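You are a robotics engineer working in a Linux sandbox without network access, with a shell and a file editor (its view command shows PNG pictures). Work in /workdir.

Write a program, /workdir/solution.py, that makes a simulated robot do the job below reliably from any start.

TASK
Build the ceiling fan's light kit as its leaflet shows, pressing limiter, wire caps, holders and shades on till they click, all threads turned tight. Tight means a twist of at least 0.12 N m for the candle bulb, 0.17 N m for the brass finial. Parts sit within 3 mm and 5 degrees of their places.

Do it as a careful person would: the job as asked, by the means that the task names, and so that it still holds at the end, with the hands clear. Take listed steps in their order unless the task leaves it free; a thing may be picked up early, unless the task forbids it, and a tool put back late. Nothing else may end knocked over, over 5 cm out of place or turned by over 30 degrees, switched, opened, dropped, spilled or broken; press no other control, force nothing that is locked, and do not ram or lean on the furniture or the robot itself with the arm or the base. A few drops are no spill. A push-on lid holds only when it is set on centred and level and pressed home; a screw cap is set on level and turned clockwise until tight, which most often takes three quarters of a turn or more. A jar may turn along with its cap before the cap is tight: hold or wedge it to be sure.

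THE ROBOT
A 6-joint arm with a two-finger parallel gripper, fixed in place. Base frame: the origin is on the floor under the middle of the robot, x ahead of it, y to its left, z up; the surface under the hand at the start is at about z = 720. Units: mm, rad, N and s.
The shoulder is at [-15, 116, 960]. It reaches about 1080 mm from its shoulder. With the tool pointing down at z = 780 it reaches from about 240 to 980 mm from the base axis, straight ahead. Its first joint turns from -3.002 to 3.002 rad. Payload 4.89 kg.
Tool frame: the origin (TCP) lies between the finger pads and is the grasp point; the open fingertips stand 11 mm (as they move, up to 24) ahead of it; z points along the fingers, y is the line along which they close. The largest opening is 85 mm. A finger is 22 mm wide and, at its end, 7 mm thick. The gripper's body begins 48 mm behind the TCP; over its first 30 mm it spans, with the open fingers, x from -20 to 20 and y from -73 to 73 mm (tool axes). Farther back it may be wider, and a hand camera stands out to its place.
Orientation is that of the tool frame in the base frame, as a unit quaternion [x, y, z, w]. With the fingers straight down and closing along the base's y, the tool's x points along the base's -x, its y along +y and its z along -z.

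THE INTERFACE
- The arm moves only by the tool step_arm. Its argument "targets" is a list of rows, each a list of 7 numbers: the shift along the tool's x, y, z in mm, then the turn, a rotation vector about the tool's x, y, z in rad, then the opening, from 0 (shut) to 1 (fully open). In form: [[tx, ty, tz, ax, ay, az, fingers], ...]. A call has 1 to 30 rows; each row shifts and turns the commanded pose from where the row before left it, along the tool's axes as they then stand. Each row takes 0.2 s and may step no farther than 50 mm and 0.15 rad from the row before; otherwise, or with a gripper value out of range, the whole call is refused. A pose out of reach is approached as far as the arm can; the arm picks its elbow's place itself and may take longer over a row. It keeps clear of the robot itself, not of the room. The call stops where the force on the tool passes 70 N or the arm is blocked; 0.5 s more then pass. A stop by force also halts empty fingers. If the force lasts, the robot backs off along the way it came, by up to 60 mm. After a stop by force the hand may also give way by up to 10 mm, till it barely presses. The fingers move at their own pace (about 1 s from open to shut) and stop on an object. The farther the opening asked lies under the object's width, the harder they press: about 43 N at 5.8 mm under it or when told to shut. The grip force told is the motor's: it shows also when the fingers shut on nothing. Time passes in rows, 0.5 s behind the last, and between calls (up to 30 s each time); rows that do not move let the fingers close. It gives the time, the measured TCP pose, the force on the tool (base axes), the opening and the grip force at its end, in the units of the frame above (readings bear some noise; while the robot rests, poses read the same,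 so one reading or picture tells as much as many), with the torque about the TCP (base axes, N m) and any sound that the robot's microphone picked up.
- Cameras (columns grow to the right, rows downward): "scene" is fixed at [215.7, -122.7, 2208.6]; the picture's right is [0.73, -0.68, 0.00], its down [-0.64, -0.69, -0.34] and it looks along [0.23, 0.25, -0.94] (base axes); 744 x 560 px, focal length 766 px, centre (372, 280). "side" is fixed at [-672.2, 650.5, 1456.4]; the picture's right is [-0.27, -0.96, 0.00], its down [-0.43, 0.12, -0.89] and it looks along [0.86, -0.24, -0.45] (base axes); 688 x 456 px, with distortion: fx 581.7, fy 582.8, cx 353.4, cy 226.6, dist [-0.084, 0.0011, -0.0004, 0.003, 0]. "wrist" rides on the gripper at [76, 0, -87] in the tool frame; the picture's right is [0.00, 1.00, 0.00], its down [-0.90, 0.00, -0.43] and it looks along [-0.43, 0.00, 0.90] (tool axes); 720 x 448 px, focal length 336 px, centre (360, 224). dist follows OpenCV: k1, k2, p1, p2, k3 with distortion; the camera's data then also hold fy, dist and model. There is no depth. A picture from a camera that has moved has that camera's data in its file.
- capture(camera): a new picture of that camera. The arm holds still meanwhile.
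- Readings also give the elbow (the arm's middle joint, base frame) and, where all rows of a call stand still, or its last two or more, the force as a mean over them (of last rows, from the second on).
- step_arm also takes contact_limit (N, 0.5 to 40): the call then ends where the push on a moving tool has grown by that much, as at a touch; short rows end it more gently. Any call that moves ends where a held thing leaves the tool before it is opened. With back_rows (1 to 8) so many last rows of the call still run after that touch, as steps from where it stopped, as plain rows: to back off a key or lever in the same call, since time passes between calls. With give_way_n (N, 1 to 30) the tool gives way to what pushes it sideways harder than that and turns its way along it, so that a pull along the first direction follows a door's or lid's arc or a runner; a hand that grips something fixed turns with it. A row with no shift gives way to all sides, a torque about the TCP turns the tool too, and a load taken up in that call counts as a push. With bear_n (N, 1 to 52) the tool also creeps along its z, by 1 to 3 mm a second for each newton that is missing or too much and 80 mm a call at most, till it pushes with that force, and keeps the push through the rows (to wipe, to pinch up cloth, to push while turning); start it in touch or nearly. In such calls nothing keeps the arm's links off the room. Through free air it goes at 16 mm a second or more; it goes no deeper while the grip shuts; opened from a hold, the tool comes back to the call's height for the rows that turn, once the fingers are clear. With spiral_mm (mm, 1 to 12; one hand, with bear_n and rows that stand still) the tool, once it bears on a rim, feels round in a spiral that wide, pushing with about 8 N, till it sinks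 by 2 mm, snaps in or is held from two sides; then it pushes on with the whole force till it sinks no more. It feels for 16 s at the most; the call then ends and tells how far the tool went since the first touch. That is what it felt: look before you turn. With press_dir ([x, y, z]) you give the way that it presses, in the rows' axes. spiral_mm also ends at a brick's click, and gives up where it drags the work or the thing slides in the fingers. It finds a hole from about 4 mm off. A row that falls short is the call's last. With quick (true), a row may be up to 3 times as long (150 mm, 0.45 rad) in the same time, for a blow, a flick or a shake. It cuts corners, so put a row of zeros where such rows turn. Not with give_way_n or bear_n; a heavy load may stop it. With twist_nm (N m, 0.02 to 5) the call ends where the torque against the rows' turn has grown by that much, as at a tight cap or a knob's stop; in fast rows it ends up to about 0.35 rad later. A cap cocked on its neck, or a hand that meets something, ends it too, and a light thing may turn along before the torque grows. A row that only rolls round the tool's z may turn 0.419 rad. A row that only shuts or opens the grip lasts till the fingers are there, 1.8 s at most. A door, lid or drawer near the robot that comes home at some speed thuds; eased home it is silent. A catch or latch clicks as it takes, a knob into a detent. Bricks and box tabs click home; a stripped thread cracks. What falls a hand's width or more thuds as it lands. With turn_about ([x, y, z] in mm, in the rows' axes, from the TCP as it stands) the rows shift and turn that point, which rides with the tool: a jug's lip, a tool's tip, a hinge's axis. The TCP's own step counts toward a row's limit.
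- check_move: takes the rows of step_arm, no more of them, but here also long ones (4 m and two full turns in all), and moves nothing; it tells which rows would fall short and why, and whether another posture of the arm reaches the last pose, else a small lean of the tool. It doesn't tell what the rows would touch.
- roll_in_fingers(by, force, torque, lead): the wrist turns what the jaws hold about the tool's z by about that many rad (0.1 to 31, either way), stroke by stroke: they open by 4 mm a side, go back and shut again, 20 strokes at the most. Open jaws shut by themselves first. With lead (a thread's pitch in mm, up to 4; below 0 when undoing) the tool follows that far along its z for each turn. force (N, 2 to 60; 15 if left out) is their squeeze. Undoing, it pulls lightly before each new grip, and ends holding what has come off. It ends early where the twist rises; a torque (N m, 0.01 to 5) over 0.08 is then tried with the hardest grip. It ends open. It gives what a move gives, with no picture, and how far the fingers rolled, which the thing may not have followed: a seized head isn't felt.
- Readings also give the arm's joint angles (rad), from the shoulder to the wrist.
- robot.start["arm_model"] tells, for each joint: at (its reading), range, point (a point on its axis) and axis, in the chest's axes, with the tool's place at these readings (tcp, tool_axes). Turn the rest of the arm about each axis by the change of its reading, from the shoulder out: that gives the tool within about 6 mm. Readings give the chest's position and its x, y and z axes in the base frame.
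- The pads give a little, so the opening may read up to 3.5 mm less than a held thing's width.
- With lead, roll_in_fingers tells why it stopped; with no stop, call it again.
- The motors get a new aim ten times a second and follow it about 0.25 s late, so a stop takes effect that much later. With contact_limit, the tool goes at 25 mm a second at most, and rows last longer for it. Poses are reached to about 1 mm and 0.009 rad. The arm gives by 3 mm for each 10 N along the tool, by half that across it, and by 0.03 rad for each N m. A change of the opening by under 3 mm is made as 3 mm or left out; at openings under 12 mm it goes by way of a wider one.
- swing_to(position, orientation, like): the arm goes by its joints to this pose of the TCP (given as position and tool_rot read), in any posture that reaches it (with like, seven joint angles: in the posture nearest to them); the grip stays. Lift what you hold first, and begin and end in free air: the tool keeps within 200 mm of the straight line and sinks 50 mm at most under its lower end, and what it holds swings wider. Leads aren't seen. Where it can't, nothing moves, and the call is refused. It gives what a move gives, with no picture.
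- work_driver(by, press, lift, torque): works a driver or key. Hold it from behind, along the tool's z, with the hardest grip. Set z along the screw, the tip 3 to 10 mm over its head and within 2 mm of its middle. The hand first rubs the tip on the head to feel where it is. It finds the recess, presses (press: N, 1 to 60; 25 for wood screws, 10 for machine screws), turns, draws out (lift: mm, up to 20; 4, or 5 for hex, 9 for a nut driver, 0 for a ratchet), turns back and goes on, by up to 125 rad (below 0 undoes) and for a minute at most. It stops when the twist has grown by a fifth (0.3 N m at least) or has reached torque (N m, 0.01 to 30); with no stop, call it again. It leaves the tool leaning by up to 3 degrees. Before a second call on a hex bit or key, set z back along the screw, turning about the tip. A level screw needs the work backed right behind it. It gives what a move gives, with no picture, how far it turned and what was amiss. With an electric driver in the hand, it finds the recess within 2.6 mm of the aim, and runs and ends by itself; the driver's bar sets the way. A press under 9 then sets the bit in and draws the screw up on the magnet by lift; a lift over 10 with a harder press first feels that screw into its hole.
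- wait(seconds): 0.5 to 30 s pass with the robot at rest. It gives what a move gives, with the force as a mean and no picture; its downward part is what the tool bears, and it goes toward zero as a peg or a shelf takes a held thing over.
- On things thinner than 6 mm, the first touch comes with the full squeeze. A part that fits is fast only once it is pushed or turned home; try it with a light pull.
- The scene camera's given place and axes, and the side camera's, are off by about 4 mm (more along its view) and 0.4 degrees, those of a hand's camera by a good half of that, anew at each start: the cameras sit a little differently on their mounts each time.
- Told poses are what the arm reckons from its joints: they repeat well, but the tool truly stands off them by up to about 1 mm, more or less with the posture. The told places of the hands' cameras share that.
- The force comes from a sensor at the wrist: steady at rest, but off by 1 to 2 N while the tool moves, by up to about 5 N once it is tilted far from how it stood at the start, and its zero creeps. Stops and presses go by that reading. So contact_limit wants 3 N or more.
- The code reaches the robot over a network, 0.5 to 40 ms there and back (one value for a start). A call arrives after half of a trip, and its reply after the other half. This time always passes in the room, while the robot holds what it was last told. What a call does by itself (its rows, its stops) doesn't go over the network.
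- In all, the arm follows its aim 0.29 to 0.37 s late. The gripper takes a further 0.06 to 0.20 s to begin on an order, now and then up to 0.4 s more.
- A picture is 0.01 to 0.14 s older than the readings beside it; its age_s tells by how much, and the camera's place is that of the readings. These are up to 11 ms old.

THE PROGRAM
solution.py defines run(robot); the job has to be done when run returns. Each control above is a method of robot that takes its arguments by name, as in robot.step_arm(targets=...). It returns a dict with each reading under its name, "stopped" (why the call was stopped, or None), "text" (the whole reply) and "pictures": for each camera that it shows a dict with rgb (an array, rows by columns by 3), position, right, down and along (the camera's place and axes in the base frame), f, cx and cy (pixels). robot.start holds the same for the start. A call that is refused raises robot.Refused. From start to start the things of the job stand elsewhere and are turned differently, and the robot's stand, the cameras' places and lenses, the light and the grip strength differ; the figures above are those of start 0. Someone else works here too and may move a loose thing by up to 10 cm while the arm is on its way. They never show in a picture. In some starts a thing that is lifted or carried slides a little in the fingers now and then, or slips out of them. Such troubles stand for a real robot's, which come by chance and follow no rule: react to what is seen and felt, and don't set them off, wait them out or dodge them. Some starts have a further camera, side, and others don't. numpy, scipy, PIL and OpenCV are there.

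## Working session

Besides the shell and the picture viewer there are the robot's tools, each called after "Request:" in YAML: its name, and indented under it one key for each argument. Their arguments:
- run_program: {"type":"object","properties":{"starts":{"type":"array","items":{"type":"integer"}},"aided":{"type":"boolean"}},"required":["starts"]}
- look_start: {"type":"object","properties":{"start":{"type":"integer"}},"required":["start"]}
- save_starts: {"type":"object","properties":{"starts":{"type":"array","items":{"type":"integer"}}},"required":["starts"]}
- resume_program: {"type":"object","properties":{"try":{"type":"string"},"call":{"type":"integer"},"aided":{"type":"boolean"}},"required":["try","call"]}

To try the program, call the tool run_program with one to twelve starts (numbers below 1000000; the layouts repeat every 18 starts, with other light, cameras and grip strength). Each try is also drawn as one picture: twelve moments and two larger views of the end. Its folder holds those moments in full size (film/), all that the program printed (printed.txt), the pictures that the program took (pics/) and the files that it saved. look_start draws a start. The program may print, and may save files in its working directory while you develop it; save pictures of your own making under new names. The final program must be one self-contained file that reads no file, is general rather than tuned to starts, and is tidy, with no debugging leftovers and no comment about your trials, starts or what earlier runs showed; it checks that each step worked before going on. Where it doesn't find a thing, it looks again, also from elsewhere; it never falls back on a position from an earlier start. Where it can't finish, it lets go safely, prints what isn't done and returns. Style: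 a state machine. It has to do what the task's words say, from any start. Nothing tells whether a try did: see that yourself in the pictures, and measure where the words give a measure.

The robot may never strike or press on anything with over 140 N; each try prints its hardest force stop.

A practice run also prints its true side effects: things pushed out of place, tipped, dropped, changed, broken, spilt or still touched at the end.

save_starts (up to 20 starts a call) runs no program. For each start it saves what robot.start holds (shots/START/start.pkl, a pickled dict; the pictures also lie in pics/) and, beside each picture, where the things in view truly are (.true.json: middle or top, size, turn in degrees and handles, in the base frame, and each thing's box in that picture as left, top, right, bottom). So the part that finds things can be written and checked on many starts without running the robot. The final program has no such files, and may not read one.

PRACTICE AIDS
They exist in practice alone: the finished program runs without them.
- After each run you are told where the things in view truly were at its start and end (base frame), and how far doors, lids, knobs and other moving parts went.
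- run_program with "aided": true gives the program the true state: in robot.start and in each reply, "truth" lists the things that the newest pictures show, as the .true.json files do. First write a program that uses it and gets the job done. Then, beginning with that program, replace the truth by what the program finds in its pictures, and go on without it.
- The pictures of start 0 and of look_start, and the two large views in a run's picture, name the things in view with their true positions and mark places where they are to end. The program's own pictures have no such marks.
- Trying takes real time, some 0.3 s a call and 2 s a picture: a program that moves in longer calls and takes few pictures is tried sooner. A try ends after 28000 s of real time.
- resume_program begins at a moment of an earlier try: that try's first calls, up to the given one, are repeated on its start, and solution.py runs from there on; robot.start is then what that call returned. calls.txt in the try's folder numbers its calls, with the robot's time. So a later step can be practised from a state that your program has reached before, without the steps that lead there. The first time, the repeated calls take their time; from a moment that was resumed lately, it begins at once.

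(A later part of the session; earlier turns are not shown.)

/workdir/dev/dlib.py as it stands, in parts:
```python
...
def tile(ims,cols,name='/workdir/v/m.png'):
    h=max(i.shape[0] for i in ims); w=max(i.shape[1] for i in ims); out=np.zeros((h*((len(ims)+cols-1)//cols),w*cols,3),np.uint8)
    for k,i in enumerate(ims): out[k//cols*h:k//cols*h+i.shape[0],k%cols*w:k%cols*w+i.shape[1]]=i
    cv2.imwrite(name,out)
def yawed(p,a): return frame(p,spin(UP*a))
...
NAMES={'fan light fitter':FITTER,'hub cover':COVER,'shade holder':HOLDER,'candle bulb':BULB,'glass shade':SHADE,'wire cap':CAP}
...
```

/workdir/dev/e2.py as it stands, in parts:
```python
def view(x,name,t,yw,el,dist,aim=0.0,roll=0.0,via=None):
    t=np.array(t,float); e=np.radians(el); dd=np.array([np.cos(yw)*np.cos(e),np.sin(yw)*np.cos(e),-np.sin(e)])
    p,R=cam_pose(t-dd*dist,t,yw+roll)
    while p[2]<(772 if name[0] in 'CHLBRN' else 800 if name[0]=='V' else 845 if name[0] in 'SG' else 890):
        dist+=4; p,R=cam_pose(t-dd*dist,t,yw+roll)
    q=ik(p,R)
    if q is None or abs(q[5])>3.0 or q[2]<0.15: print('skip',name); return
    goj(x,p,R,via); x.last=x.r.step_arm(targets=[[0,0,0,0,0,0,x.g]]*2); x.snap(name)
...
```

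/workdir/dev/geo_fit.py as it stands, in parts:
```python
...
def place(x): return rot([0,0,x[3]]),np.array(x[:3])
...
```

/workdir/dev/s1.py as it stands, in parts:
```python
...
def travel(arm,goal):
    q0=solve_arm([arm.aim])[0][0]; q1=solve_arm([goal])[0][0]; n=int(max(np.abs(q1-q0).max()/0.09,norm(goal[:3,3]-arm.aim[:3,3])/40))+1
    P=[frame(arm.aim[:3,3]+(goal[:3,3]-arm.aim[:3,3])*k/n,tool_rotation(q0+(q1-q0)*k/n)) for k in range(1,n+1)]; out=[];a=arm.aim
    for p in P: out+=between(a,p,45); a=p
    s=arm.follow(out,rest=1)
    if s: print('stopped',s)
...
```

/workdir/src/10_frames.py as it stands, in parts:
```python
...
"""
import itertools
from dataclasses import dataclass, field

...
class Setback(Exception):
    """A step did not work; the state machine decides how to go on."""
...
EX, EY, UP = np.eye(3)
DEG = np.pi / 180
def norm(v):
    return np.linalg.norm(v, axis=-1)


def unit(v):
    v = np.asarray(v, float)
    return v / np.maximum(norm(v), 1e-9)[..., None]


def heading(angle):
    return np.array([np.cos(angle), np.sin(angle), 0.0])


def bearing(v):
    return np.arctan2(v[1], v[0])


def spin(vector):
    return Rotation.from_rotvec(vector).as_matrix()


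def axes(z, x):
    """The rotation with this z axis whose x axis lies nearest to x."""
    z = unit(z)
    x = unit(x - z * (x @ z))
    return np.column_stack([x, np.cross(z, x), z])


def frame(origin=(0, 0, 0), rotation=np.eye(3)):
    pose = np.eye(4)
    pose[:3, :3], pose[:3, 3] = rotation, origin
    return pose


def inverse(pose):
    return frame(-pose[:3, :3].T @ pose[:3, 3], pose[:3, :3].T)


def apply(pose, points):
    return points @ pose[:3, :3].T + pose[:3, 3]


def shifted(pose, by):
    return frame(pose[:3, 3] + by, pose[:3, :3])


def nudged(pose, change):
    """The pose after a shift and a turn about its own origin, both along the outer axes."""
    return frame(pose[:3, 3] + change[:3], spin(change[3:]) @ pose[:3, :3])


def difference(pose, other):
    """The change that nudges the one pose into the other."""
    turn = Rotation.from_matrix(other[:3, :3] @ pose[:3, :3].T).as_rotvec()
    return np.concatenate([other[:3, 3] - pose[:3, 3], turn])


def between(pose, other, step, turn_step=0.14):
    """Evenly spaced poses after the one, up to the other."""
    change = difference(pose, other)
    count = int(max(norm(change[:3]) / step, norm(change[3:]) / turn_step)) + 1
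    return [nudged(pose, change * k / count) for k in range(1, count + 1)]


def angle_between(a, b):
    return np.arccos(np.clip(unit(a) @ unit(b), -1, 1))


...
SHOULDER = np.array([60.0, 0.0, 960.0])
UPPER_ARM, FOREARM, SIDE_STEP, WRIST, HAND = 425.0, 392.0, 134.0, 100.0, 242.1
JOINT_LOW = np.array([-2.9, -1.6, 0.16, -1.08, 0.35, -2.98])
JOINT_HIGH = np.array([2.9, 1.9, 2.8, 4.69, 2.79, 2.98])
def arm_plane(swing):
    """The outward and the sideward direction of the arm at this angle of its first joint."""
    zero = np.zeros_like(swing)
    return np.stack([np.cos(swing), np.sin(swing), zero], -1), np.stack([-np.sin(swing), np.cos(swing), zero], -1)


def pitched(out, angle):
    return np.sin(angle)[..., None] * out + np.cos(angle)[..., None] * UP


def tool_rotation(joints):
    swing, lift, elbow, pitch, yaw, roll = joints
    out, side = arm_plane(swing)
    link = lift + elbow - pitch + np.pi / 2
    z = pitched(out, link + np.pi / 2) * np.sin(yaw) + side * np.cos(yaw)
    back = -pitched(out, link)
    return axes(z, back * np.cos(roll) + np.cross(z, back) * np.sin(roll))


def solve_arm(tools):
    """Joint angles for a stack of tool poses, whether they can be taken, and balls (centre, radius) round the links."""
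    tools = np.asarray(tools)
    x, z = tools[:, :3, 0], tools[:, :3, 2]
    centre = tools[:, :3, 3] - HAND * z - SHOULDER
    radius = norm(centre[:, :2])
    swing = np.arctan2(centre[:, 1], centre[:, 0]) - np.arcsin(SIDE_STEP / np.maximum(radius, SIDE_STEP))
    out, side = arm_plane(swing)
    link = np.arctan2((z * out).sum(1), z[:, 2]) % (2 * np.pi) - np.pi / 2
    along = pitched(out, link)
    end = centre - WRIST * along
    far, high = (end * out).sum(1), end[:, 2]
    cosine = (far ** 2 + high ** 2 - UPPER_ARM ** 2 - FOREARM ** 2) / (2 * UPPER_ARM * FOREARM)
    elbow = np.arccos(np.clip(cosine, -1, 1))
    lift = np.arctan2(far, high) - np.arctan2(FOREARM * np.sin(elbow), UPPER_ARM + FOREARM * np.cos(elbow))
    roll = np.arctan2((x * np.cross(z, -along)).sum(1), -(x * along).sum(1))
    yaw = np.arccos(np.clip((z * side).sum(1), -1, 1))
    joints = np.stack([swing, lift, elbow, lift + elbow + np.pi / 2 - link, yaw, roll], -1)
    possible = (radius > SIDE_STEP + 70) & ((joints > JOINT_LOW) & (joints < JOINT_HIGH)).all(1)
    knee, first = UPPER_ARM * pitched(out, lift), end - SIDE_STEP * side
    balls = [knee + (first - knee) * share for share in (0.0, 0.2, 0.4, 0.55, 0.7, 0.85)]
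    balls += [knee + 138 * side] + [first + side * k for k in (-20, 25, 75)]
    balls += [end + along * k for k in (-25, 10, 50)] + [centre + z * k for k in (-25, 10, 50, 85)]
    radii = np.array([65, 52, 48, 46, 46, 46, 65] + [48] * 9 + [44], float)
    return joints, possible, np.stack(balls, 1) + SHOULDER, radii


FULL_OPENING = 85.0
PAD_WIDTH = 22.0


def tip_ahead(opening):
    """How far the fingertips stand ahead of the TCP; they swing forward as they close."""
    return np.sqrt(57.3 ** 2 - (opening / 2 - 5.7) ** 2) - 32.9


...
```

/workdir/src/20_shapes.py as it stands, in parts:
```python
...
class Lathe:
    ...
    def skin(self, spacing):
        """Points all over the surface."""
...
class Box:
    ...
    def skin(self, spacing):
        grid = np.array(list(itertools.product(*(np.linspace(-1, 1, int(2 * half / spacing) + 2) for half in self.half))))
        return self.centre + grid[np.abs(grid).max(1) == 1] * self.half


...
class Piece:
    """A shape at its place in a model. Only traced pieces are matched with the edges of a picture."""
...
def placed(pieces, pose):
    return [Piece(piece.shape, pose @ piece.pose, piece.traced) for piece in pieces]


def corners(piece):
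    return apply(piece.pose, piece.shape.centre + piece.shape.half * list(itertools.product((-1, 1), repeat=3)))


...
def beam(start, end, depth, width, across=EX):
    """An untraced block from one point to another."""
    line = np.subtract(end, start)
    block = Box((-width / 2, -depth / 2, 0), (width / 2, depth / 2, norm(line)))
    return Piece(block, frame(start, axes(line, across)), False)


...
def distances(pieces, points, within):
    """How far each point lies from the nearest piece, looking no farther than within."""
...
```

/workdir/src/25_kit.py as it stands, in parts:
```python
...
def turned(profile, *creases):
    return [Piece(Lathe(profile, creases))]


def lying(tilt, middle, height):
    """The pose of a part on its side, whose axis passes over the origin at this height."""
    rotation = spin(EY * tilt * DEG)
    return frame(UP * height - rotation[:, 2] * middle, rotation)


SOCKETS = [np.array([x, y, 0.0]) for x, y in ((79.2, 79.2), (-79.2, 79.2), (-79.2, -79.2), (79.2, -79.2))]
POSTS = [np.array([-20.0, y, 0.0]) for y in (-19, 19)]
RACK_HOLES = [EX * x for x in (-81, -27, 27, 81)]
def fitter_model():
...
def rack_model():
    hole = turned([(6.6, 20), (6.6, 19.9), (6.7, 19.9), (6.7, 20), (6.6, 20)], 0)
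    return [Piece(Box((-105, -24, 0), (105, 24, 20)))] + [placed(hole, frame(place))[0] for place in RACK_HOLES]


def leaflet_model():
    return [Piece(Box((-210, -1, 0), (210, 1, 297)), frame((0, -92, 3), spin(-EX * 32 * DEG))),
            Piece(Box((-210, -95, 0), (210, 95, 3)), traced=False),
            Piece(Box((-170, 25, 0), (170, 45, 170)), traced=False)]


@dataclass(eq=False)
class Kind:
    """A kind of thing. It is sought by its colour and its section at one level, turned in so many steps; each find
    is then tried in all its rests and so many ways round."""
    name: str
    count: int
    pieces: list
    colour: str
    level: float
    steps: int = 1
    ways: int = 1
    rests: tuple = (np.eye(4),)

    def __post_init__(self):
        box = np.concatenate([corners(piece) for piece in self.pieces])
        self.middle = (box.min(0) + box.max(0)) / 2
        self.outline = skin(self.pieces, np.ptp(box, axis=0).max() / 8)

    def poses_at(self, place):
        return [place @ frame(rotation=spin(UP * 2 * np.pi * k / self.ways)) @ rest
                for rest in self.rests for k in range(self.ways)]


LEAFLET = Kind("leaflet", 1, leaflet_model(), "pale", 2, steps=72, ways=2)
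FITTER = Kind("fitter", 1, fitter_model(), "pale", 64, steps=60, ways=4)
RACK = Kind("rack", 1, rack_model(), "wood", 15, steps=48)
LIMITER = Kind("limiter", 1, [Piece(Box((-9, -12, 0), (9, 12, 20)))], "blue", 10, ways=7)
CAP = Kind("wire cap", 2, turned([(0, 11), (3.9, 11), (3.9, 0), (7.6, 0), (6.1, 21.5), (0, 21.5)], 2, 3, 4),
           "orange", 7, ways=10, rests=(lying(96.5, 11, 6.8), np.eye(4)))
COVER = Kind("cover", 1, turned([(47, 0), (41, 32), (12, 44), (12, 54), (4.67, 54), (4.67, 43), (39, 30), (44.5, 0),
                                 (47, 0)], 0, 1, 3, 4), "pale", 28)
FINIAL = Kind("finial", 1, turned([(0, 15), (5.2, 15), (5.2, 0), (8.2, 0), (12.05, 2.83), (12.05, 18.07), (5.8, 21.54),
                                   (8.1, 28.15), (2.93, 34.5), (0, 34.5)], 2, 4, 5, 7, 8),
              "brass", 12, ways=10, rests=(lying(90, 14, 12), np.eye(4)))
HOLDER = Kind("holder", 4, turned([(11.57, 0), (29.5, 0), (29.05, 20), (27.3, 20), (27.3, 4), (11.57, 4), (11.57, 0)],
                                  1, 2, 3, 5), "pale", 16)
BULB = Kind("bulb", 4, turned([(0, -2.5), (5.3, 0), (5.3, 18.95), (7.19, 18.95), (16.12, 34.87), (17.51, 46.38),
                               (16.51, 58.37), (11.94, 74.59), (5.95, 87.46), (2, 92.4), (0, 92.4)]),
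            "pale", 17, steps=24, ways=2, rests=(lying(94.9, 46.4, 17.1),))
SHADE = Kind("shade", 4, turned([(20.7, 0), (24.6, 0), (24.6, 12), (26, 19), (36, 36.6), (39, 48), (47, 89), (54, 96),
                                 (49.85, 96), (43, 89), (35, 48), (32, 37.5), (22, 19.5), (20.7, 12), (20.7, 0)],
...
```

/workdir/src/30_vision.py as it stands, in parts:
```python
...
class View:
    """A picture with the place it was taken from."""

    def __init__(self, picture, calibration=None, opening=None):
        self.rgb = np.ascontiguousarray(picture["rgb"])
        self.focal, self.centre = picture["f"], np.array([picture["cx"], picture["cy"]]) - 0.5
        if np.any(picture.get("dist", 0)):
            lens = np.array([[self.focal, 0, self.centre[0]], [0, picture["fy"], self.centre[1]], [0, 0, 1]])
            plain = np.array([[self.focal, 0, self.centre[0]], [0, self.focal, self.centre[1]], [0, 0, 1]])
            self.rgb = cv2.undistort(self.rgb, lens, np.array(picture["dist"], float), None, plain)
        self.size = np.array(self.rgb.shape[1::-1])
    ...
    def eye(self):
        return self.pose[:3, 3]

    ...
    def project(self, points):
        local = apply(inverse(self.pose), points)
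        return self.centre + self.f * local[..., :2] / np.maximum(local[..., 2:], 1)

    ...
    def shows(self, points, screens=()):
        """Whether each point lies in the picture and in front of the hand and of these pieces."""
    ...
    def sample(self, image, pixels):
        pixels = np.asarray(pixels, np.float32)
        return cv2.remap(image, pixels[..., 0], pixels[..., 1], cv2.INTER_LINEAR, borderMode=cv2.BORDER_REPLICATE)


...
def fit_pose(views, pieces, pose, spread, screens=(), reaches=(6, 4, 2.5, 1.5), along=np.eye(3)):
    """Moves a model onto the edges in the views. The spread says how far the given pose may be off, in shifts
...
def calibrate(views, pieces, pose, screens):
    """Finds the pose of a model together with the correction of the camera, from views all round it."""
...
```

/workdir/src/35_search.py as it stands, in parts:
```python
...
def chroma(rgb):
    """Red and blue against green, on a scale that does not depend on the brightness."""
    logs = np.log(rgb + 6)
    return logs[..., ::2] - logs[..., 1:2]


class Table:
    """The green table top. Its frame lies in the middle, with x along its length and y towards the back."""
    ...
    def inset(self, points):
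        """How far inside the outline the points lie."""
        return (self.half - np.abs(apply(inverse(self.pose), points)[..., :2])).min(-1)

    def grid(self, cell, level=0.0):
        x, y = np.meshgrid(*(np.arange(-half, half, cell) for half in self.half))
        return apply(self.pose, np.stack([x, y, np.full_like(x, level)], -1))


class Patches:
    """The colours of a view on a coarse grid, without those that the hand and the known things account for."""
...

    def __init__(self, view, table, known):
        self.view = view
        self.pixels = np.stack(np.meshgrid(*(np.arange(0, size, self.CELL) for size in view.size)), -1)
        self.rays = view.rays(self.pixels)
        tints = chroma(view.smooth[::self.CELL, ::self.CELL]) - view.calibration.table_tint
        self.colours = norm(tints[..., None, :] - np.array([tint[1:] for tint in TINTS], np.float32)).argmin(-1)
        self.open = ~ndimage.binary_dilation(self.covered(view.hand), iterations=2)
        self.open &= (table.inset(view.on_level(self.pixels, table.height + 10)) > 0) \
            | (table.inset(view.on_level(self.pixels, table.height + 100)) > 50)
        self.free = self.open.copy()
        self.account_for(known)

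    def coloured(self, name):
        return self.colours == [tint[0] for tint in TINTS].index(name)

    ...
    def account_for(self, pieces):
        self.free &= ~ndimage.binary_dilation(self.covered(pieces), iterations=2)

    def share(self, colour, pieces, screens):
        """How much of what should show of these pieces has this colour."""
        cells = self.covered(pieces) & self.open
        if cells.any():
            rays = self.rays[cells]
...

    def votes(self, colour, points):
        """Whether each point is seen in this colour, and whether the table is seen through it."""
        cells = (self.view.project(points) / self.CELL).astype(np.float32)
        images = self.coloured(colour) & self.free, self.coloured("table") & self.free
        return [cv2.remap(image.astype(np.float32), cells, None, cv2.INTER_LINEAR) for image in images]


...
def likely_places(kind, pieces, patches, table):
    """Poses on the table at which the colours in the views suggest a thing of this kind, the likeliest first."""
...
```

```bash
cd /workdir
python3 - <<'E'
s=open('src/10_frames.py').read()
s=s.replace('''import itertools
''','''import functools
import itertools
''')
s=s.replace('''def tool_rotation(joints):
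    swing, lift, elbow, pitch, yaw, roll = joints
    out, side = arm_plane(swing)
    link = lift + elbow - pitch + np.pi / 2
    z = pitched(out, link + np.pi / 2) * np.sin(yaw) + side * np.cos(yaw)
    back = -pitched(out, link)
    return axes(z, back * np.cos(roll) + np.cross(z, back) * np.sin(roll))
''','''def tool_at(joints):
    swing, lift, elbow, pitch, yaw, roll = joints
    out, side = arm_plane(swing)
    link = lift + elbow - pitch + np.pi / 2
    z = pitched(out, link + np.pi / 2) * np.sin(yaw) + side * np.cos(yaw)
    back = -pitched(out, link)
    end = SHOULDER + UPPER_ARM * pitched(out, lift) + FOREARM * pitched(out, lift + elbow) + SIDE_STEP * side
    return frame(end - WRIST * back + HAND * z, axes(z, back * np.cos(roll) + np.cross(z, back) * np.sin(roll)))
''')
s=s.replace("possible = (radius > SIDE_STEP + 70) &","possible = (radius > NEAREST) &")
s=s.replace("JOINT_LOW =","NEAREST = 280.0\nJOINT_LOW =",1)
s=s.replace('''def nudged(''','''def yawed(angle, origin=(0, 0, 0)):
    return frame(origin, spin(UP * angle))


def nudged(''')
s=s.replace('''def angle_between(''','''def all_round(count):
    return np.arange(count) * 2 * np.pi / count


def angle_between(''')
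s=s.replace('''FULL_OPENING = 85.0
PAD_WIDTH = 22.0
''','''def outward(pose):
    return unit((pose[:3, 3] - SHOULDER) * (1, 1, 0))


FULL_OPENING = 85.0
''')
open('src/10_frames.py','w').write(s)

s=open('src/25_kit.py').read()
i=s.index('@dataclass(eq=False)\nclass Kind')
s=s[:i]+'''@dataclass
class Grip:
    """How a part is taken: its width, the place on its axis, the least height of the pads over the table, and the
    leans of the hand at which it can go from lying on its side straight to its seat."""
    width: float
    place: float
    floor: float
    leans: tuple = ()


@dataclass
class Mount:
    """Where a part goes on the fitter, and its heights there: as it enters, as it comes to rest, and when home."""
    places: list
    entry: float
    rest: float
    home: float
    over: float = 8.0


@dataclass
class Snap:
    """A part that is pressed on: the opening and the height on the part at which the fingertips press, and whether
    it can be pressed while it is held."""
    opening: float
    top: float
    held: bool


@dataclass
class Thread:
    """A part that is screwed on, with the height on the part down to which the fingers take it."""
    pitch: float
    torque: float
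    tips: float


@dataclass(eq=False)
class Kind:
    """A kind of thing. It is sought by its colour and its outline over one level, turned in so many steps; each find
    is then tried in all its rests and so many ways round."""
    name: str
    pieces: list
    colour: str
    level: float
    steps: int = 1
    ways: int = 1
    rests: tuple = (np.eye(4),)
    grip: Grip = None
    mount: Mount = None
    fixing: object = None

    def __post_init__(self):
        box = np.concatenate([corners(piece) for piece in self.pieces])
        self.middle = (box.min(0) + box.max(0)) / 2
        self.outline = skin(self.pieces, np.ptp(box, axis=0).max() / 8)
        self.count = len(self.mount.places) if self.mount else 1
        self.round = len(self.pieces) == 1 and isinstance(self.pieces[0].shape, Lathe)


LEAFLET = Kind("leaflet", leaflet_model(), "pale", 2, steps=72, ways=2)
FITTER = Kind("fitter", fitter_model(), "pale", 64, steps=60, ways=4)
RACK = Kind("rack", rack_model(), "wood", 15, steps=48)
LIMITER = Kind(
    "limiter", [Piece(Box((-9, -12, 0), (9, 12, 20)))], "blue", 10, ways=7,
    grip=Grip(24, 15, 9), mount=Mount([EX * 25], 79.3, 75, 73.5), fixing=Snap(0, 20, True))
CAP = Kind(
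    "wire cap", turned([(0, 11), (3.9, 11), (3.9, 0), (7.6, 0), (6.1, 21.5), (0, 21.5)], 2, 3, 4),
    "orange", 7, ways=10, rests=(lying(96.5, 11, 6.8), np.eye(4)),
    grip=Grip(14, 16.5, 1.5, (52, 44, 36)), mount=Mount(POSTS, 86.5, 77.3, 75.3), fixing=Snap(0, 21.5, False))
COVER = Kind(
    "cover", turned([(47, 0), (41, 32), (12, 44), (12, 54), (4.67, 54), (4.67, 43), (39, 30), (44.5, 0), (47, 0)],
                    0, 1, 3, 4), "pale", 28,
    grip=Grip(24, 49, 44.8), mount=Mount([np.zeros(3)], 99.5, 73.5, 73.5, over=47))
FINIAL = Kind(
    "finial", turned([(0, 15), (5.2, 15), (5.2, 0), (8.2, 0), (12.05, 2.83), (12.05, 18.07), (5.8, 21.54), (8.1, 28.15),
                      (2.93, 34.5), (0, 34.5)], 2, 4, 5, 7, 8),
    "brass", 12, ways=10, rests=(lying(90, 14, 12), np.eye(4)),
    grip=Grip(24, 15, 2.5, (52, 44, 35, 26)), mount=Mount([np.zeros(3)], 142.5, 135.5, 127.5),
    fixing=Thread(1.25, 0.17, 4.5))
HOLDER = Kind(
    "holder", turned([(11.57, 0), (29.5, 0), (29.05, 20), (27.3, 20), (27.3, 4), (11.57, 4), (11.57, 0)], 1, 2, 3, 5),
    "pale", 16,
    grip=Grip(58.5, 13, 6), mount=Mount(SOCKETS, 97.7, 67, 65.5), fixing=Snap(49, 20, True))
BULB = Kind(
    "bulb", turned([(0, -2.5), (5.3, 0), (5.3, 18.95), (7.19, 18.95), (16.12, 34.87), (17.51, 46.38), (16.51, 58.37),
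                    (11.94, 74.59), (5.95, 87.46), (2, 92.4), (0, 92.4)]),
    "pale", 17, steps=24, ways=2, rests=(lying(94.9, 46.4, 17.1),),
    grip=Grip(34.5, 46.4, 2.5, (44, 52, 35, 26)), mount=Mount(SOCKETS, 99, 90.3, 82.8), fixing=Thread(2.5, 0.12, 35.7))
SHADE = Kind(
    "shade", turned([(20.7, 0), (24.6, 0), (24.6, 12), (26, 19), (36, 36.6), (39, 48), (47, 89), (54, 96), (49.85, 96),
                     (43, 89), (35, 48), (32, 37.5), (22, 19.5), (20.7, 12), (20.7, 0)], 0, 1, 7, 8), "pale", 92,
    grip=Grip(6, 70, 0), mount=Mount(SOCKETS, 85.5, 71, 69.5, over=95), fixing=Snap(85, 94.7, False))

SEARCH_ORDER = (LEAFLET, FITTER, SHADE, RACK, COVER, HOLDER, BULB, FINIAL, CAP, LIMITER)
BUILD_ORDER = (LIMITER, CAP, COVER, FINIAL, HOLDER, BULB, SHADE)
IN_RACK = frame(UP * 5.5)


# -------------------------------------------------------------------------------------------- the hand

def untraced(corner, opposite):
    return Piece(Box(corner, opposite), traced=False)


def finger_model(opening):
    """The fingers and the palm in the tool frame."""
    tip, half = tip_ahead(opening), opening / 2
    knuckle = (0, 55 + opening * 0.1, -63 - opening * 0.28)
    finger = [untraced((-11.5, half + 0.3, tip - 39), (11.5, half + 8, tip + 0.5)),
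              untraced((-9, half + 6, tip - 40), (9, half + 14, tip - 5)),
              beam((0, half + 6, tip - 30), (0, half + 22, tip - 56), 22, 30),
              beam((0, half + 6, tip - 37), (0, 13, -78), 17, 40),
              beam((0, half + 25, tip - 48), knuckle, 18, 30)]
    return finger + placed(finger, yawed(np.pi)) + [untraced((-21, -35, -80), (21, 35, -47))]


HAND_BODY = [untraced((62, -13, -112), (92, 13, -82)), beam((35, 0, -122), (68, 0, -105), 26, 12),
             untraced((-54, -22, -117), (-30, 22, -81)), untraced((-32, -45, -100), (32, 45, -78)),
             *turned([(0, -160), (38, -160), (38, -95), (0, -95)])]


@functools.lru_cache(maxsize=None)
def hand_skin(opening):
    """Points all over the hand, and the margin that each keeps from other things."""
    points = np.concatenate([skin(finger_model(opening), 9), skin(HAND_BODY, 15)])
    return points, 0.5 + 0.05 * norm(points - UP * tip_ahead(opening))
'''
open('src/25_kit.py','w').write(s)

s=open('src/30_vision.py').read()
s=s.replace('''    """A picture with the place it was taken from."""
''','''    """A picture with the place it was taken from, and the pieces of the hand that are in its way."""
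''')
open('src/30_vision.py','w').write(s)

s=open('src/35_search.py').read()
s=s.replace('''    def grid(self, cell''','''    def level(self, place):
        """The place, put flat on the table."""
        return yawed(bearing(place[:3, 0]), (*place[:2, 3], self.height))

    def tint(self, views):
        """The colour of the top as these views show it."""
        points = self.grid(20).reshape(-1, 3)
        colours = [view.sample(view.smooth, view.project(points)[None])[0][view.shows(points)] for view in views]
        return np.median(chroma(np.concatenate(colours)), 0)

    def grid(self, cell''')
s=s.replace("def __init__(self, view, table, known):","def __init__(self, view, table):").replace('''        self.free = self.open.copy()
        self.account_for(known)
''','''        self.free = self.open.copy()
''')
s=s.replace('''    def votes(self''','''    def strange(self, colour):
        """Whether a patch of this colour is left that nothing accounts for."""
        return ndimage.binary_erosion(self.coloured(colour) & self.free, np.ones((3, 3))).sum() > 4

    def votes(self''')
open('src/35_search.py','w').write(s)
E
cat > src/40_world.py <<'E'


# ----------------------------------------------------------------------------------------------- world

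ON_TABLE = (8, 8, 0.7, 0.008, 0.008, 0.3)
LEAST_SCORE, LEAST_SHARE = 0.34, 0.6


@dataclass(eq=False)
class Thing:
    """A thing in one of its rests at a place on the table. The places of parts mounted on it are in its frame."""
    kind: Kind
    place: np.ndarray
    rest: np.ndarray = field(default_factory=frame)
    parts: list = field(default_factory=list)
    seen_from: float = np.inf
    lost: bool = False

    @property
    def pose(self):
        return self.place @ self.rest

    @property
    def model(self):
        return placed(self.kind.pieces, self.rest) + [piece for part in self.parts for piece in part.pieces]

    @property
    def pieces(self):
        return placed(self.model, self.place)

    @property
    def middle(self):
        return apply(self.pose, self.kind.middle)

    @property
    def upright(self):
        return self.rest[2, 2] > 0.9

    def variants(self):
        """The thing at this place in all its rests and ways round."""
        ways = [(turn, rest) for rest in self.kind.rests
                for turn in all_round(1 if self.kind.round and abs(rest[2, 2]) > 0.9 else self.kind.ways)]
        return [Thing(self.kind, self.place @ yawed(turn), rest, self.parts) for turn, rest in ways]

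    def exposure(self, view, screens):
        """The share of it that is neither hidden nor out of the picture."""
        return view.shows(apply(self.pose, self.kind.outline), screens).mean()

    def remoteness(self, view):
        """Grows with the error that a measurement from this view may have."""
        ray = view.eye - self.middle
        return ray @ ray / max(ray[2], 1)


class World:
    """What is known of the table and the things on it."""

    def __init__(self, table):
        self.table = table
        self.things = []
        self.held = None

    def all(self, kind):
        return [thing for thing in self.things if thing.kind is kind]

    @property
    def fitter(self):
        return self.all(FITTER)[0]

    def screens(self, *without):
        return [piece for thing in self.things if not thing.lost and thing not in without for piece in thing.pieces]

    def missing(self, kind):
        """How many of this kind are nowhere known."""
        known = [thing for thing in self.things if not thing.lost] + [part for thing in self.things for part in thing.parts]
        return kind.count - sum(thing.kind is kind for thing in known + [self.held] * bool(self.held))

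    def measure(self, guesses, patches, screens):
        """The best of these guesses at a thing, fitted to the views, or None if they bear none out."""
        views = [patch.view for patch in patches]
        fits = [fit_pose(views, guess.model, self.table.level(guess.place), ON_TABLE, screens) for guess in guesses]
        fit, guess = max(zip(fits, guesses), key=lambda pair: pair[0].score)
        found = Thing(guess.kind, fit.pose, guess.rest, guess.parts, min(map(guess.remoteness, views)))
        if fit.score > LEAST_SCORE and fit.count > 12:
            if np.mean([patch.share(found.kind.colour, found.pieces, screens) for patch in patches]) > LEAST_SHARE:
                return found
        return None

    def guesses(self, kind, patches):
        """Groups of guesses at things of this kind, the likeliest first."""
        parts = [part for thing in self.all(kind) for part in thing.parts]
        places = likely_places(kind, Thing(kind, frame(), parts=parts).model, patches, self.table)
        groups = [Thing(kind, place, parts=parts).variants() for place in places[:max(self.missing(kind), 0) + 2]]
        if kind is BULB:
            groups += [[Thing(kind, rack.place @ frame(hole), IN_RACK)] for rack in self.all(RACK) for hole in RACK_HOLES]
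        return groups

    def search(self, kinds, patches, settled=(), most_views=3):
        """Looks for things in what the known ones do not account for. A find takes the place of a lost thing, or of
        one that was near by and is not among the settled ones."""
        settled = list(settled)
        for patch in patches:
            patch.free = patch.open.copy()
            patch.account_for(self.screens())
        for kind in kinds:
            if not any(patch.strange(kind.colour) for patch in patches):
                continue
            for group in self.guesses(kind, patches):
                screens = self.screens()
                merit = {patch: group[0].exposure(patch.view, screens) ** 2 / group[0].remoteness(patch.view)
                         for patch in patches}
                best = sorted(patches, key=merit.get, reverse=True)[:most_views]
                best = [patch for patch in best if merit[patch] > 0.4 * merit[best[0]]]
                found = best and group[0].exposure(best[0].view, screens) > 0.55 and self.measure(group, best, screens)
                if found and self.adopt(found, settled):
                    for patch in patches:
                        patch.account_for(found.pieces)

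    def adopt(self, found, settled):
        def away(thing):
            return norm(thing.middle - found.middle)

        others = [thing for thing in self.all(found.kind) if not thing.lost]
        if any(away(thing) < 10 for thing in others):
            return False
        takers = [thing for thing in self.all(found.kind) if thing.lost]
        if self.missing(found.kind) <= 0:
            takers = [thing for thing in others if thing not in settled and away(thing) < 160]
            if not takers:
                return False
        if takers:
            thing = min(takers, key=away)
            vars(thing).update(vars(found))
        else:
            thing = found
            self.things.append(thing)
        settled.append(thing)
        return True

    def review(self, view, wanted=None):
        """Checks the things that a view shows, and follows those that were moved. The wanted one is measured anew."""
        patch, settled = Patches(view, self.table), []
        for thing in self.things:
            screens = self.screens(thing)
            if thing.lost or thing.exposure(view, screens) < (0.2 if thing is wanted else 0.7):
                continue
            if thing is not wanted and thing.remoteness(view) > 650:
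                continue
            doubts = thing.variants() if thing is wanted and thing.kind.grip and thing.seen_from > 260 else []
            found = self.measure([thing] + doubts, [patch], screens)
            thing.lost = not found
            if found:
                settled.append(thing)
                if thing is wanted or found.seen_from < thing.seen_from or norm(found.middle - thing.middle) > 4:
                    vars(thing).update(vars(found))
        self.search([kind for kind in SEARCH_ORDER if kind.grip or self.missing(kind)], [patch], settled)
        return patch
E
cat > src/50_planner.py <<'E'


# --------------------------------------------------------------------------------------------- planner

AMPLE = 6.0
PLAY = 11.0
BITE = 9.0
LEAD_IN = 35.0
MOVED_BY = 100.0


@dataclass(eq=False)
class Grasp:
    """The pose of the tool in the frame of a part, and the part's width between the pads."""
    tool: np.ndarray
    width: float
    cost: float = 0.0

    @property
    def opening(self):
        return self.width + PLAY

    def load(self, kind):
        """Points all over the part, in the tool frame."""
        return apply(inverse(self.tool), kind.outline)


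def pointing_down(azimuth, lean=0.0, roll=0.0):
    """The tool with its camera towards the azimuth, leaning so that the camera rises, and rolled sideways."""
    return spin(heading(azimuth) * roll) @ axes(-UP, heading(azimuth)) @ spin(EY * lean)


def rim_grasps():
    """Pinches of a shade's wall, one finger inside and one outside."""
    for azimuth, side in itertools.product(all_round(24), (-1, 1)):
        rotation = pointing_down(azimuth - side * np.pi / 2, roll=-side * 24 * DEG)
        tips = heading(azimuth) * 39 + UP * SHADE.grip.place
        yield Grasp(frame(tips - rotation[:, 2] * tip_ahead(SHADE.grip.width), rotation), SHADE.grip.width)


def grasps(thing, final):
    """Ways to take a thing from the table: those from which it can go to its seat, or those for shifting it."""
    kind, grip = thing.kind, thing.kind.grip
    if kind is SHADE:
        return list(rim_grasps())
    leans = (0, 15, -15, 28, -28, 40, 50)
    if not kind.round:
        ways = [(azimuth, lean, 0) for azimuth in all_round(2 if final else 4) for lean in ((0,) if final else leans)]
    elif thing.upright:
        ways = [(azimuth, lean, 0) for azimuth in all_round(24) for lean in ((0,) if final else leans)]
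    elif final:
        ways = [(np.pi, lean, 0) for lean in grip.leans]
    else:
        ways = itertools.product(all_round(2), leans, (0, 11, -11, 21, -21))
    found = []
    for azimuth, lean, roll in ways:
        rotation, centre = pointing_down(azimuth, lean * DEG, roll * DEG), apply(thing.rest, UP * grip.place)
        width = grip.width if kind.round else 2 * np.abs(rotation[:, 1]) @ kind.pieces[0].shape.half
        tips = centre + rotation[:, 2] * BITE
        lowest = tips[2] - 11 * abs(rotation[2, 0]) - ((width + PLAY) / 2 + 7) * abs(rotation[2, 1])
        rise = max(grip.floor - lowest, 0)
        if roll == 0 or rise < BITE - 3.5:
            tool = frame(tips + UP * rise - rotation[:, 2] * tip_ahead(width), rotation)
            cost = grip.leans.index(lean) if final and not thing.upright else abs(lean) / 8 + abs(roll) / 3
            found.append(Grasp(inverse(thing.rest) @ tool, width, cost))
    return found


def seat_poses(fitter, kind, place, height):
    """The poses that a part may have at this height of its seat."""
    return [fitter.place @ yawed(turn, place + UP * height) for turn in all_round(24 if kind.round else 2)]


class Planner:
    """Finds poses and paths at which the hand and the arm keep clear of the things as they are now known."""

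    def __init__(self, world, start, *without):
        self.world, self.table, self.start = world, world.table, start
        self.joints = solve_arm([start])[0][0]
        self.things = [thing for thing in world.things if thing not in without]
        self.pieces = [piece for thing in self.things for piece in thing.pieces]
        self.zones = [] if world.all(LEAFLET) else [(self.table.pose[:2, 3], np.inf, self.table.height + 275)]
        for thing in world.things:
            if thing.kind is not LEAFLET:
                box = np.concatenate([corners(piece) for piece in thing.pieces])
                radius = norm(box[:, :2] - thing.place[:2, 3]).max()
                self.zones.append((thing.place[:2, 3], radius + MOVED_BY, box[:, 2].max() + 15))

    def room(self, tools, opening, load=(), pieces=None):
        """By how much the hand, its load and the arm keep more than their margins at these poses, up to AMPLE."""
        tools = np.asarray(tools)
        _, possible, balls, radii = solve_arm(tools)
        if not possible.all():
            return -np.inf
        hand, margins = hand_skin(round(opening))
        grounded = np.concatenate([hand[:, 2] > tip_ahead(opening) - 25, np.ones(len(load)), np.zeros(len(radii))])
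        margins = np.concatenate([margins, np.full(len(load), 4.0), radii + 12])
        body = np.concatenate([hand, np.reshape(load, (-1, 3))])
        points = np.concatenate([body @ tools[:, :3, :3].transpose(0, 2, 1) + tools[:, None, :3, 3], balls], 1)
        x, y, z = np.moveaxis(apply(inverse(self.table.pose), points), 2, 0)
        bounds = np.minimum.reduce([self.table.half[0] + 30 - np.abs(x), self.table.half[1] - y, z + 50 * grounded])
        gaps = distances(self.pieces if pieces is None else pieces, points.reshape(-1, 3),
                         np.minimum(bounds, margins + AMPLE).ravel())
        return (gaps.reshape(bounds.shape) - margins).min()

    def rise_needed(self, tool, load=()):
        """How far the hand and its load must rise to pass over all things, even over one moved meanwhile."""
        points = apply(tool, np.concatenate([hand_skin(FULL_OPENING)[0][::3], np.reshape(load, (-1, 3))]))
        heights = np.full(len(points), self.table.height + 50)
        for centre, radius, top in self.zones:
            heights[(norm(points[:, :2] - centre) < radius) & (heights < top)] = top
        return (heights - points[:, 2]).max()

    def hover(self, tool, load=()):
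        """The pose over this one from which the hand can travel."""
        for pull in (0, 20, 45, 80):
            pose = shifted(tool, -pull * outward(tool))
            pose = shifted(pose, UP * max(self.rise_needed(pose, load) + 3, 15))
            if solve_arm([pose])[1][0]:
                break
        return pose

    def way_out(self, tool, step, load=()):
        """From the tool's pose by this step, and on up to where the hand can travel."""
        near = shifted(tool, step)
        return between(tool, near, 12) + between(near, self.hover(near, load), 25)

    def access(self, tool, grasp, kind, clear=25.0, seated=False):
        """The room for taking or leaving a part here: the empty hand goes along its fingers, the part straight up."""
        load = () if seated else grasp.load(kind)
        room = self.room([tool], grasp.opening, load)
        if room >= 0:
            room = min(room, self.room(self.way_out(tool, -tool[:3, 2] * LEAD_IN), grasp.opening))
        if room >= 0:
            room = min(room, self.room(self.way_out(tool, UP * clear, grasp.load(kind)), grasp.width, load))
        return room

    def effort(self, tools):
        """How awkward each pose is for the arm: far from its present joint angles or near to their limits."""
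        joints, possible, _, _ = solve_arm(tools)
        slack = np.minimum(joints - JOINT_LOW, JOINT_HIGH - joints)
        effort = 0.4 * np.abs(joints - self.joints)[:, 3:].sum(1) + 8 * np.maximum(0.3 - slack, 0).sum(1)
        return np.where(possible, effort, np.inf)

    @staticmethod
    def ranked(costs, room_of, most=6):
        """The indices of those options that have room, the best first; room is looked at only as far as needed."""
        merits = {}
        for index in np.argsort(costs, kind="stable"):
            if costs[index] == np.inf or sum(merit >= AMPLE - costs[index] for merit in merits.values()) >= most:
                break
            room = room_of(index)
            if room >= 0:
                merits[index] = room - costs[index]
        return sorted(merits, key=merits.get, reverse=True)[:most]

    def picks(self, thing, options, most=6):
        """The best of these grasps at which the thing can be taken."""
        tools = [self.table.level(thing.place) @ thing.rest @ grasp.tool for grasp in options]
        costs = self.effort(tools) + [grasp.cost for grasp in options]
        return [options[k] for k in self.ranked(costs, lambda k: self.access(tools[k], options[k], thing.kind), most)]

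    def seating(self, kind, grasp, place):
        """The best pose in which a part so grasped can be put on its seat, or None. The camera is to face the hub."""
        mount, fitter = kind.mount, self.world.fitter
        poses = seat_poses(fitter, kind, place, mount.rest)
        tools = np.array([pose @ grasp.tool for pose in poses])
        costs = self.effort(tools) - 1.5 * tools[:, :3, 0] @ unit(fitter.place[:3, :3] @ place)
        clear = mount.entry + mount.over - mount.rest
        best = self.ranked(costs, lambda k: self.access(tools[k], grasp, kind, clear, seated=True), 1)
        return poses[best[0]] if best else None

    def direct(self, thing, place):
        """A grasp at which the thing can go straight to its seat, or None."""
        return next((grasp for grasp in self.picks(thing, grasps(thing, True))
                     if self.seating(thing.kind, grasp, place) is not None), None)

    def free_places(self, thing):
        """Places on the table with room all round, within easy reach and not far from the thing."""
        spots = self.table.grid(30).reshape(-1, 3)
        reach = norm(spots[:, :2] - SHOULDER[:2])
        spots = spots[(self.table.inset(spots) > 65) & (reach > 400) & (reach < 850)]
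        gaps = np.min([distances(self.pieces, spots + UP * z, 130) for z in (10, 60, 100)], 0)
        merits = np.where(gaps > 50, gaps - 0.1 * norm(spots - thing.middle), -np.inf)
        for _ in range(14):
            spot = spots[merits.argmax()]
            if merits.max() > -np.inf:
                yield spot
            merits[norm(spots - spot) < 55] = -np.inf

    def parking(self, thing, grasp, handy=True):
        """A place to put the thing down at this grasp, or None; if handy, one from which it can go to its seat."""
        for spot in self.free_places(thing):
            trials = [Thing(thing.kind, yawed(turn, spot), thing.rest) for turn in all_round(16)]
            tools = [trial.pose @ grasp.tool for trial in trials]

            def room_at(k):
                room = self.access(tools[k], grasp, thing.kind)
                if handy and room >= 0:
                    final = grasps(trials[k], True)[:1]
                    room = min(room, self.access(trials[k].pose @ final[0].tool, final[0], thing.kind) - 2)
                return room

            best = self.ranked(self.effort(tools), room_at, 1)
            if best:
                return trials[best[0]]
        return None

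    def shifting(self, thing):
        """A grasp at which the thing can go to a handier place, or None."""
        return next((grasp for grasp in self.picks(thing, grasps(thing, False), 3) if self.parking(thing, grasp)), None)

    def from_above(self, point, opening, closed, spare=0.0):
        """The best upright pose with the fingertips at this point once they have closed, and this much of the
        wrist's roll to spare either way."""
        tools = [frame(point + UP * tip_ahead(closed), pointing_down(azimuth)) for azimuth in all_round(24)]
        rolls = solve_arm(tools)[0][:, 5]
        facing = np.array(tools)[:, :3, 0] @ unit((point - self.world.fitter.place[:3, 3]) * (1, 1, 0))
        costs = np.where(np.abs(rolls) < JOINT_HIGH[5] - spare, self.effort(tools) - facing, np.inf)
        best = self.ranked(costs, lambda k: self.room([tools[k]] + self.way_out(tools[k], UP * 20), opening), 1)
        if not best:
            raise Setback("there is no room for the hand")
        return tools[best[0]]

    def lookout(self, target, distance, angles, mount):
        """The first free pose from which the camera sees the target at one of these angles (tilt, azimuth)."""
        for tilt, azimuth in angles:
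            ray = -UP * np.cos(tilt) - heading(azimuth) * np.sin(tilt)
            camera = frame(target - ray * distance, axes(ray, np.cross(heading(azimuth), UP)) @ spin(-EX * 12 * DEG))
            tool = camera @ inverse(mount)
            if self.rise_needed(tool) < 0 and self.room([tool], FULL_OPENING) >= AMPLE - 0.1:
                return tool
        return None

    def path(self, goal, opening, load=()):
        """Poses from the start to the goal: evenly in the joints, and lifted over all that is in the way."""
        change = solve_arm([goal])[0][0] - self.joints
        count = int(max(np.abs(change).max() / 0.08, norm(difference(self.start, goal)[:3]) / 25)) + 2
        shares = np.arange(1, count + 1) / count
        arc = [tool_at(self.joints + change * share) for share in shares]
        bump = np.minimum(np.minimum(shares, 1 - shares) * 4, 1)
        for lift, pull in ((0, 0), (0, 60), (60, 30), (60, 120), (140, 80), (140, 200), (230, 200)):
            poses = [shifted(pose, (UP * lift - outward(pose) * pull) * share) for pose, share in zip(arc, bump)]
            rises = ndimage.maximum_filter1d([max(self.rise_needed(pose, load), 0) for pose in poses], 5)
            poses = [shifted(pose, UP * rise) for pose, rise in zip(poses, rises)]
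            keys = [self.start, shifted(self.start, UP * rises[0])] + poses + [goal]
            poses = [pose for a, b in zip(keys, keys[1:]) if norm(difference(a, b)) > 1e-3 for pose in between(a, b, 35)]
            if self.room(poses[1:] or [goal], opening, load) >= 0:
                return poses
        raise Setback("no free path was found")
E
sed -i 's/^def yawed.*$//' dev/dlib.py
cat > dev/t7.py <<'E'
exec(open('dev/dlib.py').read())
OUT={}
for s in map(int,sys.argv[1:]):
    d,V,T=load(s); t0=time.time(); table=Table(View(d['scene'])); cal=V[0].calibration; S=[v for v in V if v.tag=='survey']; cal.table_tint=table.tint(S)
    W=World(table); PP=[Patches(v,table) for v in S]; W.search([LEAFLET,FITTER],PP,most_views=1); a=[t.kind.name for t in W.things]
    F=W.fitter; C=[v for v in V if v.tag=='cal']; F.place=calibrate(C,F.model,F.place,[]); table.pose[2,3]=F.place[2,3]
    W.things=[]; PP=[Patches(v,table) for v in V]; W.search(SEARCH_ORDER,PP)
    err=[min([norm(np.array(t['centre'][:2])-x.middle[:2]) for x in W.all(NAMES[t['name']])] or [999]) for t in T]
    yaw=[t['yaw'] for t in T if 'fitter' in t['name']][0]
    print(s,a,'missing',[(k.name,W.missing(k)) for k in SEARCH_ORDER if W.missing(k)],'maxerr',round(max(err),1),'yaw',round(bearing(W.fitter.place[:3,0])/DEG-yaw,1),'up',[t.kind.name for t in W.things if t.upright and t.kind.grip and t.kind.grip.leans],round(time.time()-t0,1))
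    OUT[s]=(table.pose,table.half,[(t.kind.name,t.place,t.rest) for t in W.things])
    t0=time.time(); before=[t.middle for t in W.things]
    for i,v in enumerate(V):
        W.review(v); l=[t.kind.name for t in W.things if t.lost]
        if l: print('   lost',i,l)
    print('   review',round((time.time()-t0)/len(V),2),'moved',round(max(norm(a-t.middle) for a,t in zip(before,W.things)),1),len(W.things))
pickle.dump(OUT,open('dev/worlds.pkl','wb'))
E
python3 dev/t7.py 1 2 3 4 5 6 7 8 9
```

```text
1 ['leaflet', 'fitter'] missing [] maxerr 1.7 yaw 0.3 up [] 5.9
   review 0.37 moved 3.2 20
2 ['leaflet', 'fitter'] missing [] maxerr 1.7 yaw 0.6 up [] 6.0
   review 0.35 moved 3.6 20
3 ['leaflet', 'fitter'] missing [] maxerr 2.4 yaw -0.1 up ['finial'] 6.8
   review 0.36 moved 6.3 20
4 ['leaflet', 'fitter'] missing [] maxerr 2.4 yaw 0.5 up [] 6.6
   review 0.38 moved 5.6 20
5 ['leaflet', 'fitter'] missing [] maxerr 1.0 yaw 0.1 up [] 5.8
   lost 14 ['holder']
   review 0.36 moved 3.3 20
6 ['leaflet', 'fitter'] missing [] maxerr 1.8 yaw 0.2 up [] 5.7
   review 0.33 moved 0.9 20
7 ['leaflet', 'fitter'] missing [] maxerr 2.5 yaw -0.4 up [] 6.2
   review 0.34 moved 1.8 20
8 ['leaflet', 'fitter'] missing [] maxerr 2.7 yaw -0.0 up [] 5.4
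   review 0.34 moved 2.1 20
9 ['leaflet', 'fitter'] missing [] maxerr 1.6 yaw 0.1 up [] 5.7
   review 0.33 moved 1.1 20
```

```bash
cd /workdir && cat > dev/t9.py <<'E'
exec(open('dev/dlib.py').read())
WS=pickle.load(open('dev/worlds.pkl','rb')); KN={k.name:k for k in SEARCH_ORDER}
def world(s):
    table=Table.__new__(Table); table.pose,table.half,L=WS[s]; W=World(table); W.things=[Thing(KN[n],p,r) for n,p,r in L]; return W
def dry(s):
    W=world(s); pose=frame((400,350,1050),pointing_down(np.pi)); log=[]; T0=time.time()
    for kind in BUILD_ORDER:
        F=W.fitter
        for place in sorted(kind.mount.places,key=lambda p:-norm(apply(F.place,p)[:2])):
            for attempt in range(3):
                t0=time.time(); cands=sorted(W.all(kind),key=lambda t:norm(t.middle-F.middle))
                th,g=next(((t,g) for t in cands for g in [Planner(W,pose,t).direct(t,place)] if g),(None,None)); direct=bool(g)
                if not g: th,g=next(((t,g) for t in cands for g in [Planner(W,pose,t).shifting(t)] if g),(None,None))
                if not g: log.append(f'FAIL {kind.name} '+str([int(norm(t.middle[:2])) for t in cands])); W.things.remove(cands[0]); break
                P=Planner(W,pose,th); tool=W.table.level(th.place)@th.rest@g.tool; r1=P.access(tool,g,kind)
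                h=P.way_out(tool,-tool[:3,2]*LEAD_IN)[-1]
                try:
                    P.path(h,85); pose=P.way_out(tool,UP*25,g.load(kind))[-1]; W.things.remove(th); P=Planner(W,pose)
                    lean=int(round(angle_between(tool[:3,2],-UP)/DEG))
                    if direct:
                        sp=P.seating(kind,g,place); t2=sp@g.tool; clear=kind.mount.entry+kind.mount.over-kind.mount.rest; r2=P.access(t2,g,kind,clear,True)
                        P.path(P.way_out(t2,UP*clear,g.load(kind))[-1],g.width,g.load(kind)); pose=P.way_out(t2,-t2[:3,2]*LEAD_IN)[-1]
                        F.parts.append(Thing(kind,frame(place+UP*kind.mount.home))); fx=kind.fixing
                        if isinstance(fx,Snap) and not fx.held: pose=Planner(W,pose).hover(P.from_above(apply(F.place,place+UP*(kind.mount.rest+fx.top)),fx.opening,fx.opening))
                        if isinstance(fx,Thread): pose=Planner(W,pose).hover(P.from_above(apply(F.place,place+UP*(kind.mount.rest+fx.tips)),g.opening,g.width,2.0))
                        log.append(f'{kind.name[-6:]}{lean}({r1:.0f},{r2:.0f})'+('!%ds'%(time.time()-t0) if time.time()-t0>4 else '')); break
                    new=P.parking(th,g); t2=new.pose@g.tool; P.path(P.way_out(t2,UP*25,g.load(kind))[-1],g.width,g.load(kind)); pose=P.way_out(t2,-t2[:3,2]*LEAD_IN)[-1]
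                    W.things.append(new); log.append(f'[move{lean}({r1:.0f}) {norm(new.middle-th.middle):.0f}]'+('!%ds'%(time.time()-t0) if time.time()-t0>4 else ''))
                except Setback as e: log.append(f'SETBACK {kind.name} {e}'); break
    print(s,round(time.time()-T0),*log)
if __name__=='__main__':
    for s in map(int,sys.argv[1:]): dry(s)
E
(python3 dev/t9.py 1 2 3 4 5 > v/a.txt 2>&1 & python3 dev/t9.py 6 7 8 9 > v/b.txt 2>&1; wait); cat v/a.txt v/b.txt
```

```text
1 8 [move15(6) 648] imiter0(6,2) re cap36(6,3) re cap36(6,3) cover0(2,6) [move15(6) 629] finial52(6,6) holder0(6,6) holder0(6,6) holder0(6,6) [move15(6) 155] holder0(6,6) bulb35(6,6) bulb44(0,6) bulb35(6,6) bulb26(0,6) shade24(6,6) shade24(6,6) shade24(6,6) shade24(6,6)
2 7 imiter0(6,2) re cap44(6,3) FAIL wire cap [426] cover0(6,6) finial35(6,6) holder0(6,6) holder0(6,6) holder0(6,6) holder0(6,6) bulb44(6,6) bulb44(6,6) bulb35(6,6) [move15(6) 311] bulb44(6,6) shade24(6,6) shade24(6,6) shade24(6,6) shade24(6,6)
3 9 imiter0(6,2) [move28(2) 680] re cap52(6,3) [move0(6) 468] re cap52(6,3) cover0(6,6) finial0(6,6) holder0(6,6) holder0(6,6) holder0(6,6) holder0(6,6) bulb44(6,6) bulb44(6,6) [move0(6) 290] bulb44(6,6) [move0(6) 96] bulb44(6,6) shade24(6,6) shade24(6,6) shade24(6,6) shade24(6,6)
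4 7 imiter0(6,2) [move0(5) 373] re cap52(6,3) [move15(6) 428] re cap52(6,3) cover0(6,6) finial44(6,6) holder0(6,6) holder0(6,6) holder0(6,6) holder0(6,6) bulb35(6,6) bulb44(6,6) bulb44(6,6) [move0(6) 5] bulb44(6,6) shade24(6,6) shade24(6,6) shade24(6,6) shade24(6,6)
5 8 imiter0(6,2) [move0(5) 359] re cap44(6,3) [move0(4) 307] re cap44(6,3) cover0(6,6) finial52(6,6) holder0(6,6) holder0(6,6) holder0(6,6) holder0(6,6) bulb44(6,6) bulb44(6,6) bulb44(6,6) [move0(6) 362] bulb44(6,6) shade24(6,6) shade24(6,6) shade24(6,6) shade24(6,6)
6 9 [move15(6) 786] imiter0(6,2) re cap44(6,3) [move0(6) 369] re cap52(6,3) cover0(6,6) [move11(5) 330] finial52(6,6) holder0(6,6) holder0(6,6) holder0(6,6) holder0(6,6) bulb35(6,6) bulb26(0,5) bulb44(6,6) [move0(6) 96] bulb44(6,6) shade24(6,6) shade24(6,6) shade24(6,6) shade24(6,6)
7 8 imiter0(6,2) re cap36(6,3) re cap52(6,3) cover0(6,6) finial44(6,6) holder0(6,6) holder0(6,6) holder0(6,6) holder0(6,6) bulb26(6,6) [move0(6) 83] bulb44(6,6) [move0(6) 136] bulb44(6,6) FAIL bulb [819] shade24(6,6) shade24(6,6) shade24(6,6) shade24(6,6)
8 7 imiter0(6,2) re cap36(2,3) re cap36(6,3) cover0(6,6) finial35(6,6) holder0(6,6) holder0(6,6) holder0(6,6) holder0(6,6) bulb44(5,6) bulb44(5,6) [move21(5) 132] bulb44(6,6) [move0(6) 22] bulb44(6,6) shade24(6,6) shade24(6,6) shade24(6,6) shade24(6,6)
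9 10 [move15(6) 798] imiter0(6,2) [move15(6) 553] re cap52(6,3) [move15(6) 499] re cap52(6,3) cover0(6,6) [move11(6) 237] finial52(6,6) holder0(6,6) holder0(6,6) holder0(6,6) holder0(6,6) [move28(2) 683] bulb44(6,6) [move50(5) 138] bulb44(6,6) [move0(6) 125] bulb44(6,6) FAIL bulb [1084] shade24(6,6) shade24(6,6) shade24(6,6) shade24(6,6)
```

```bash
cd /workdir && cat > dev/t10.py <<'E'
__name__='x'; exec(open('dev/t9.py').read())
def plan_view(W,mark=()):
    im=np.full((400,740,3),255,np.uint8); I=inverse(W.table.pose); P=lambda p:(int(370+p[0]/2),int(195-p[1]/2))
    for t in W.things:
        for p in apply(I,skin(t.pieces,4)): cv2.circle(im,P(p),0,(0,0,255) if t in mark else (int(p[2]),120,0))
    for r in (400,600,800,985): cv2.circle(im,P(apply(I,np.array([0.,0,720]))),r//2,(200,200,200))
    return im
if len(sys.argv)>1:
  ims=[]
  for s,k,r in ((2,CAP,426),(7,BULB,819),(9,BULB,1084)):
    W=world(s); th=min(W.all(k),key=lambda t:abs(norm(t.middle[:2])-r)); pose=frame((400,350,1050),pointing_down(np.pi)); P=Planner(W,pose,th); ims.append(plan_view(W,[th]))
    G=grasps(th,False); tools=[W.table.level(th.place)@th.rest@g.tool for g in G]; print(s,len(G),np.isfinite(P.effort(tools)).sum(),np.array(sorted([P.access(t,g,k) for t,g in zip(tools,G)])[::-1][:6]))
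  tile(ims,2)
E
python3 dev/t10.py 1
```

```text
2 14 6 [ -4.34  -7.1  -10.23 -10.31 -10.54 -11.81]
7 46 44 [-3.03 -3.03 -3.03 -3.03 -3.03 -3.03]
9 46 0 [-inf -inf -inf -inf -inf -inf]
```

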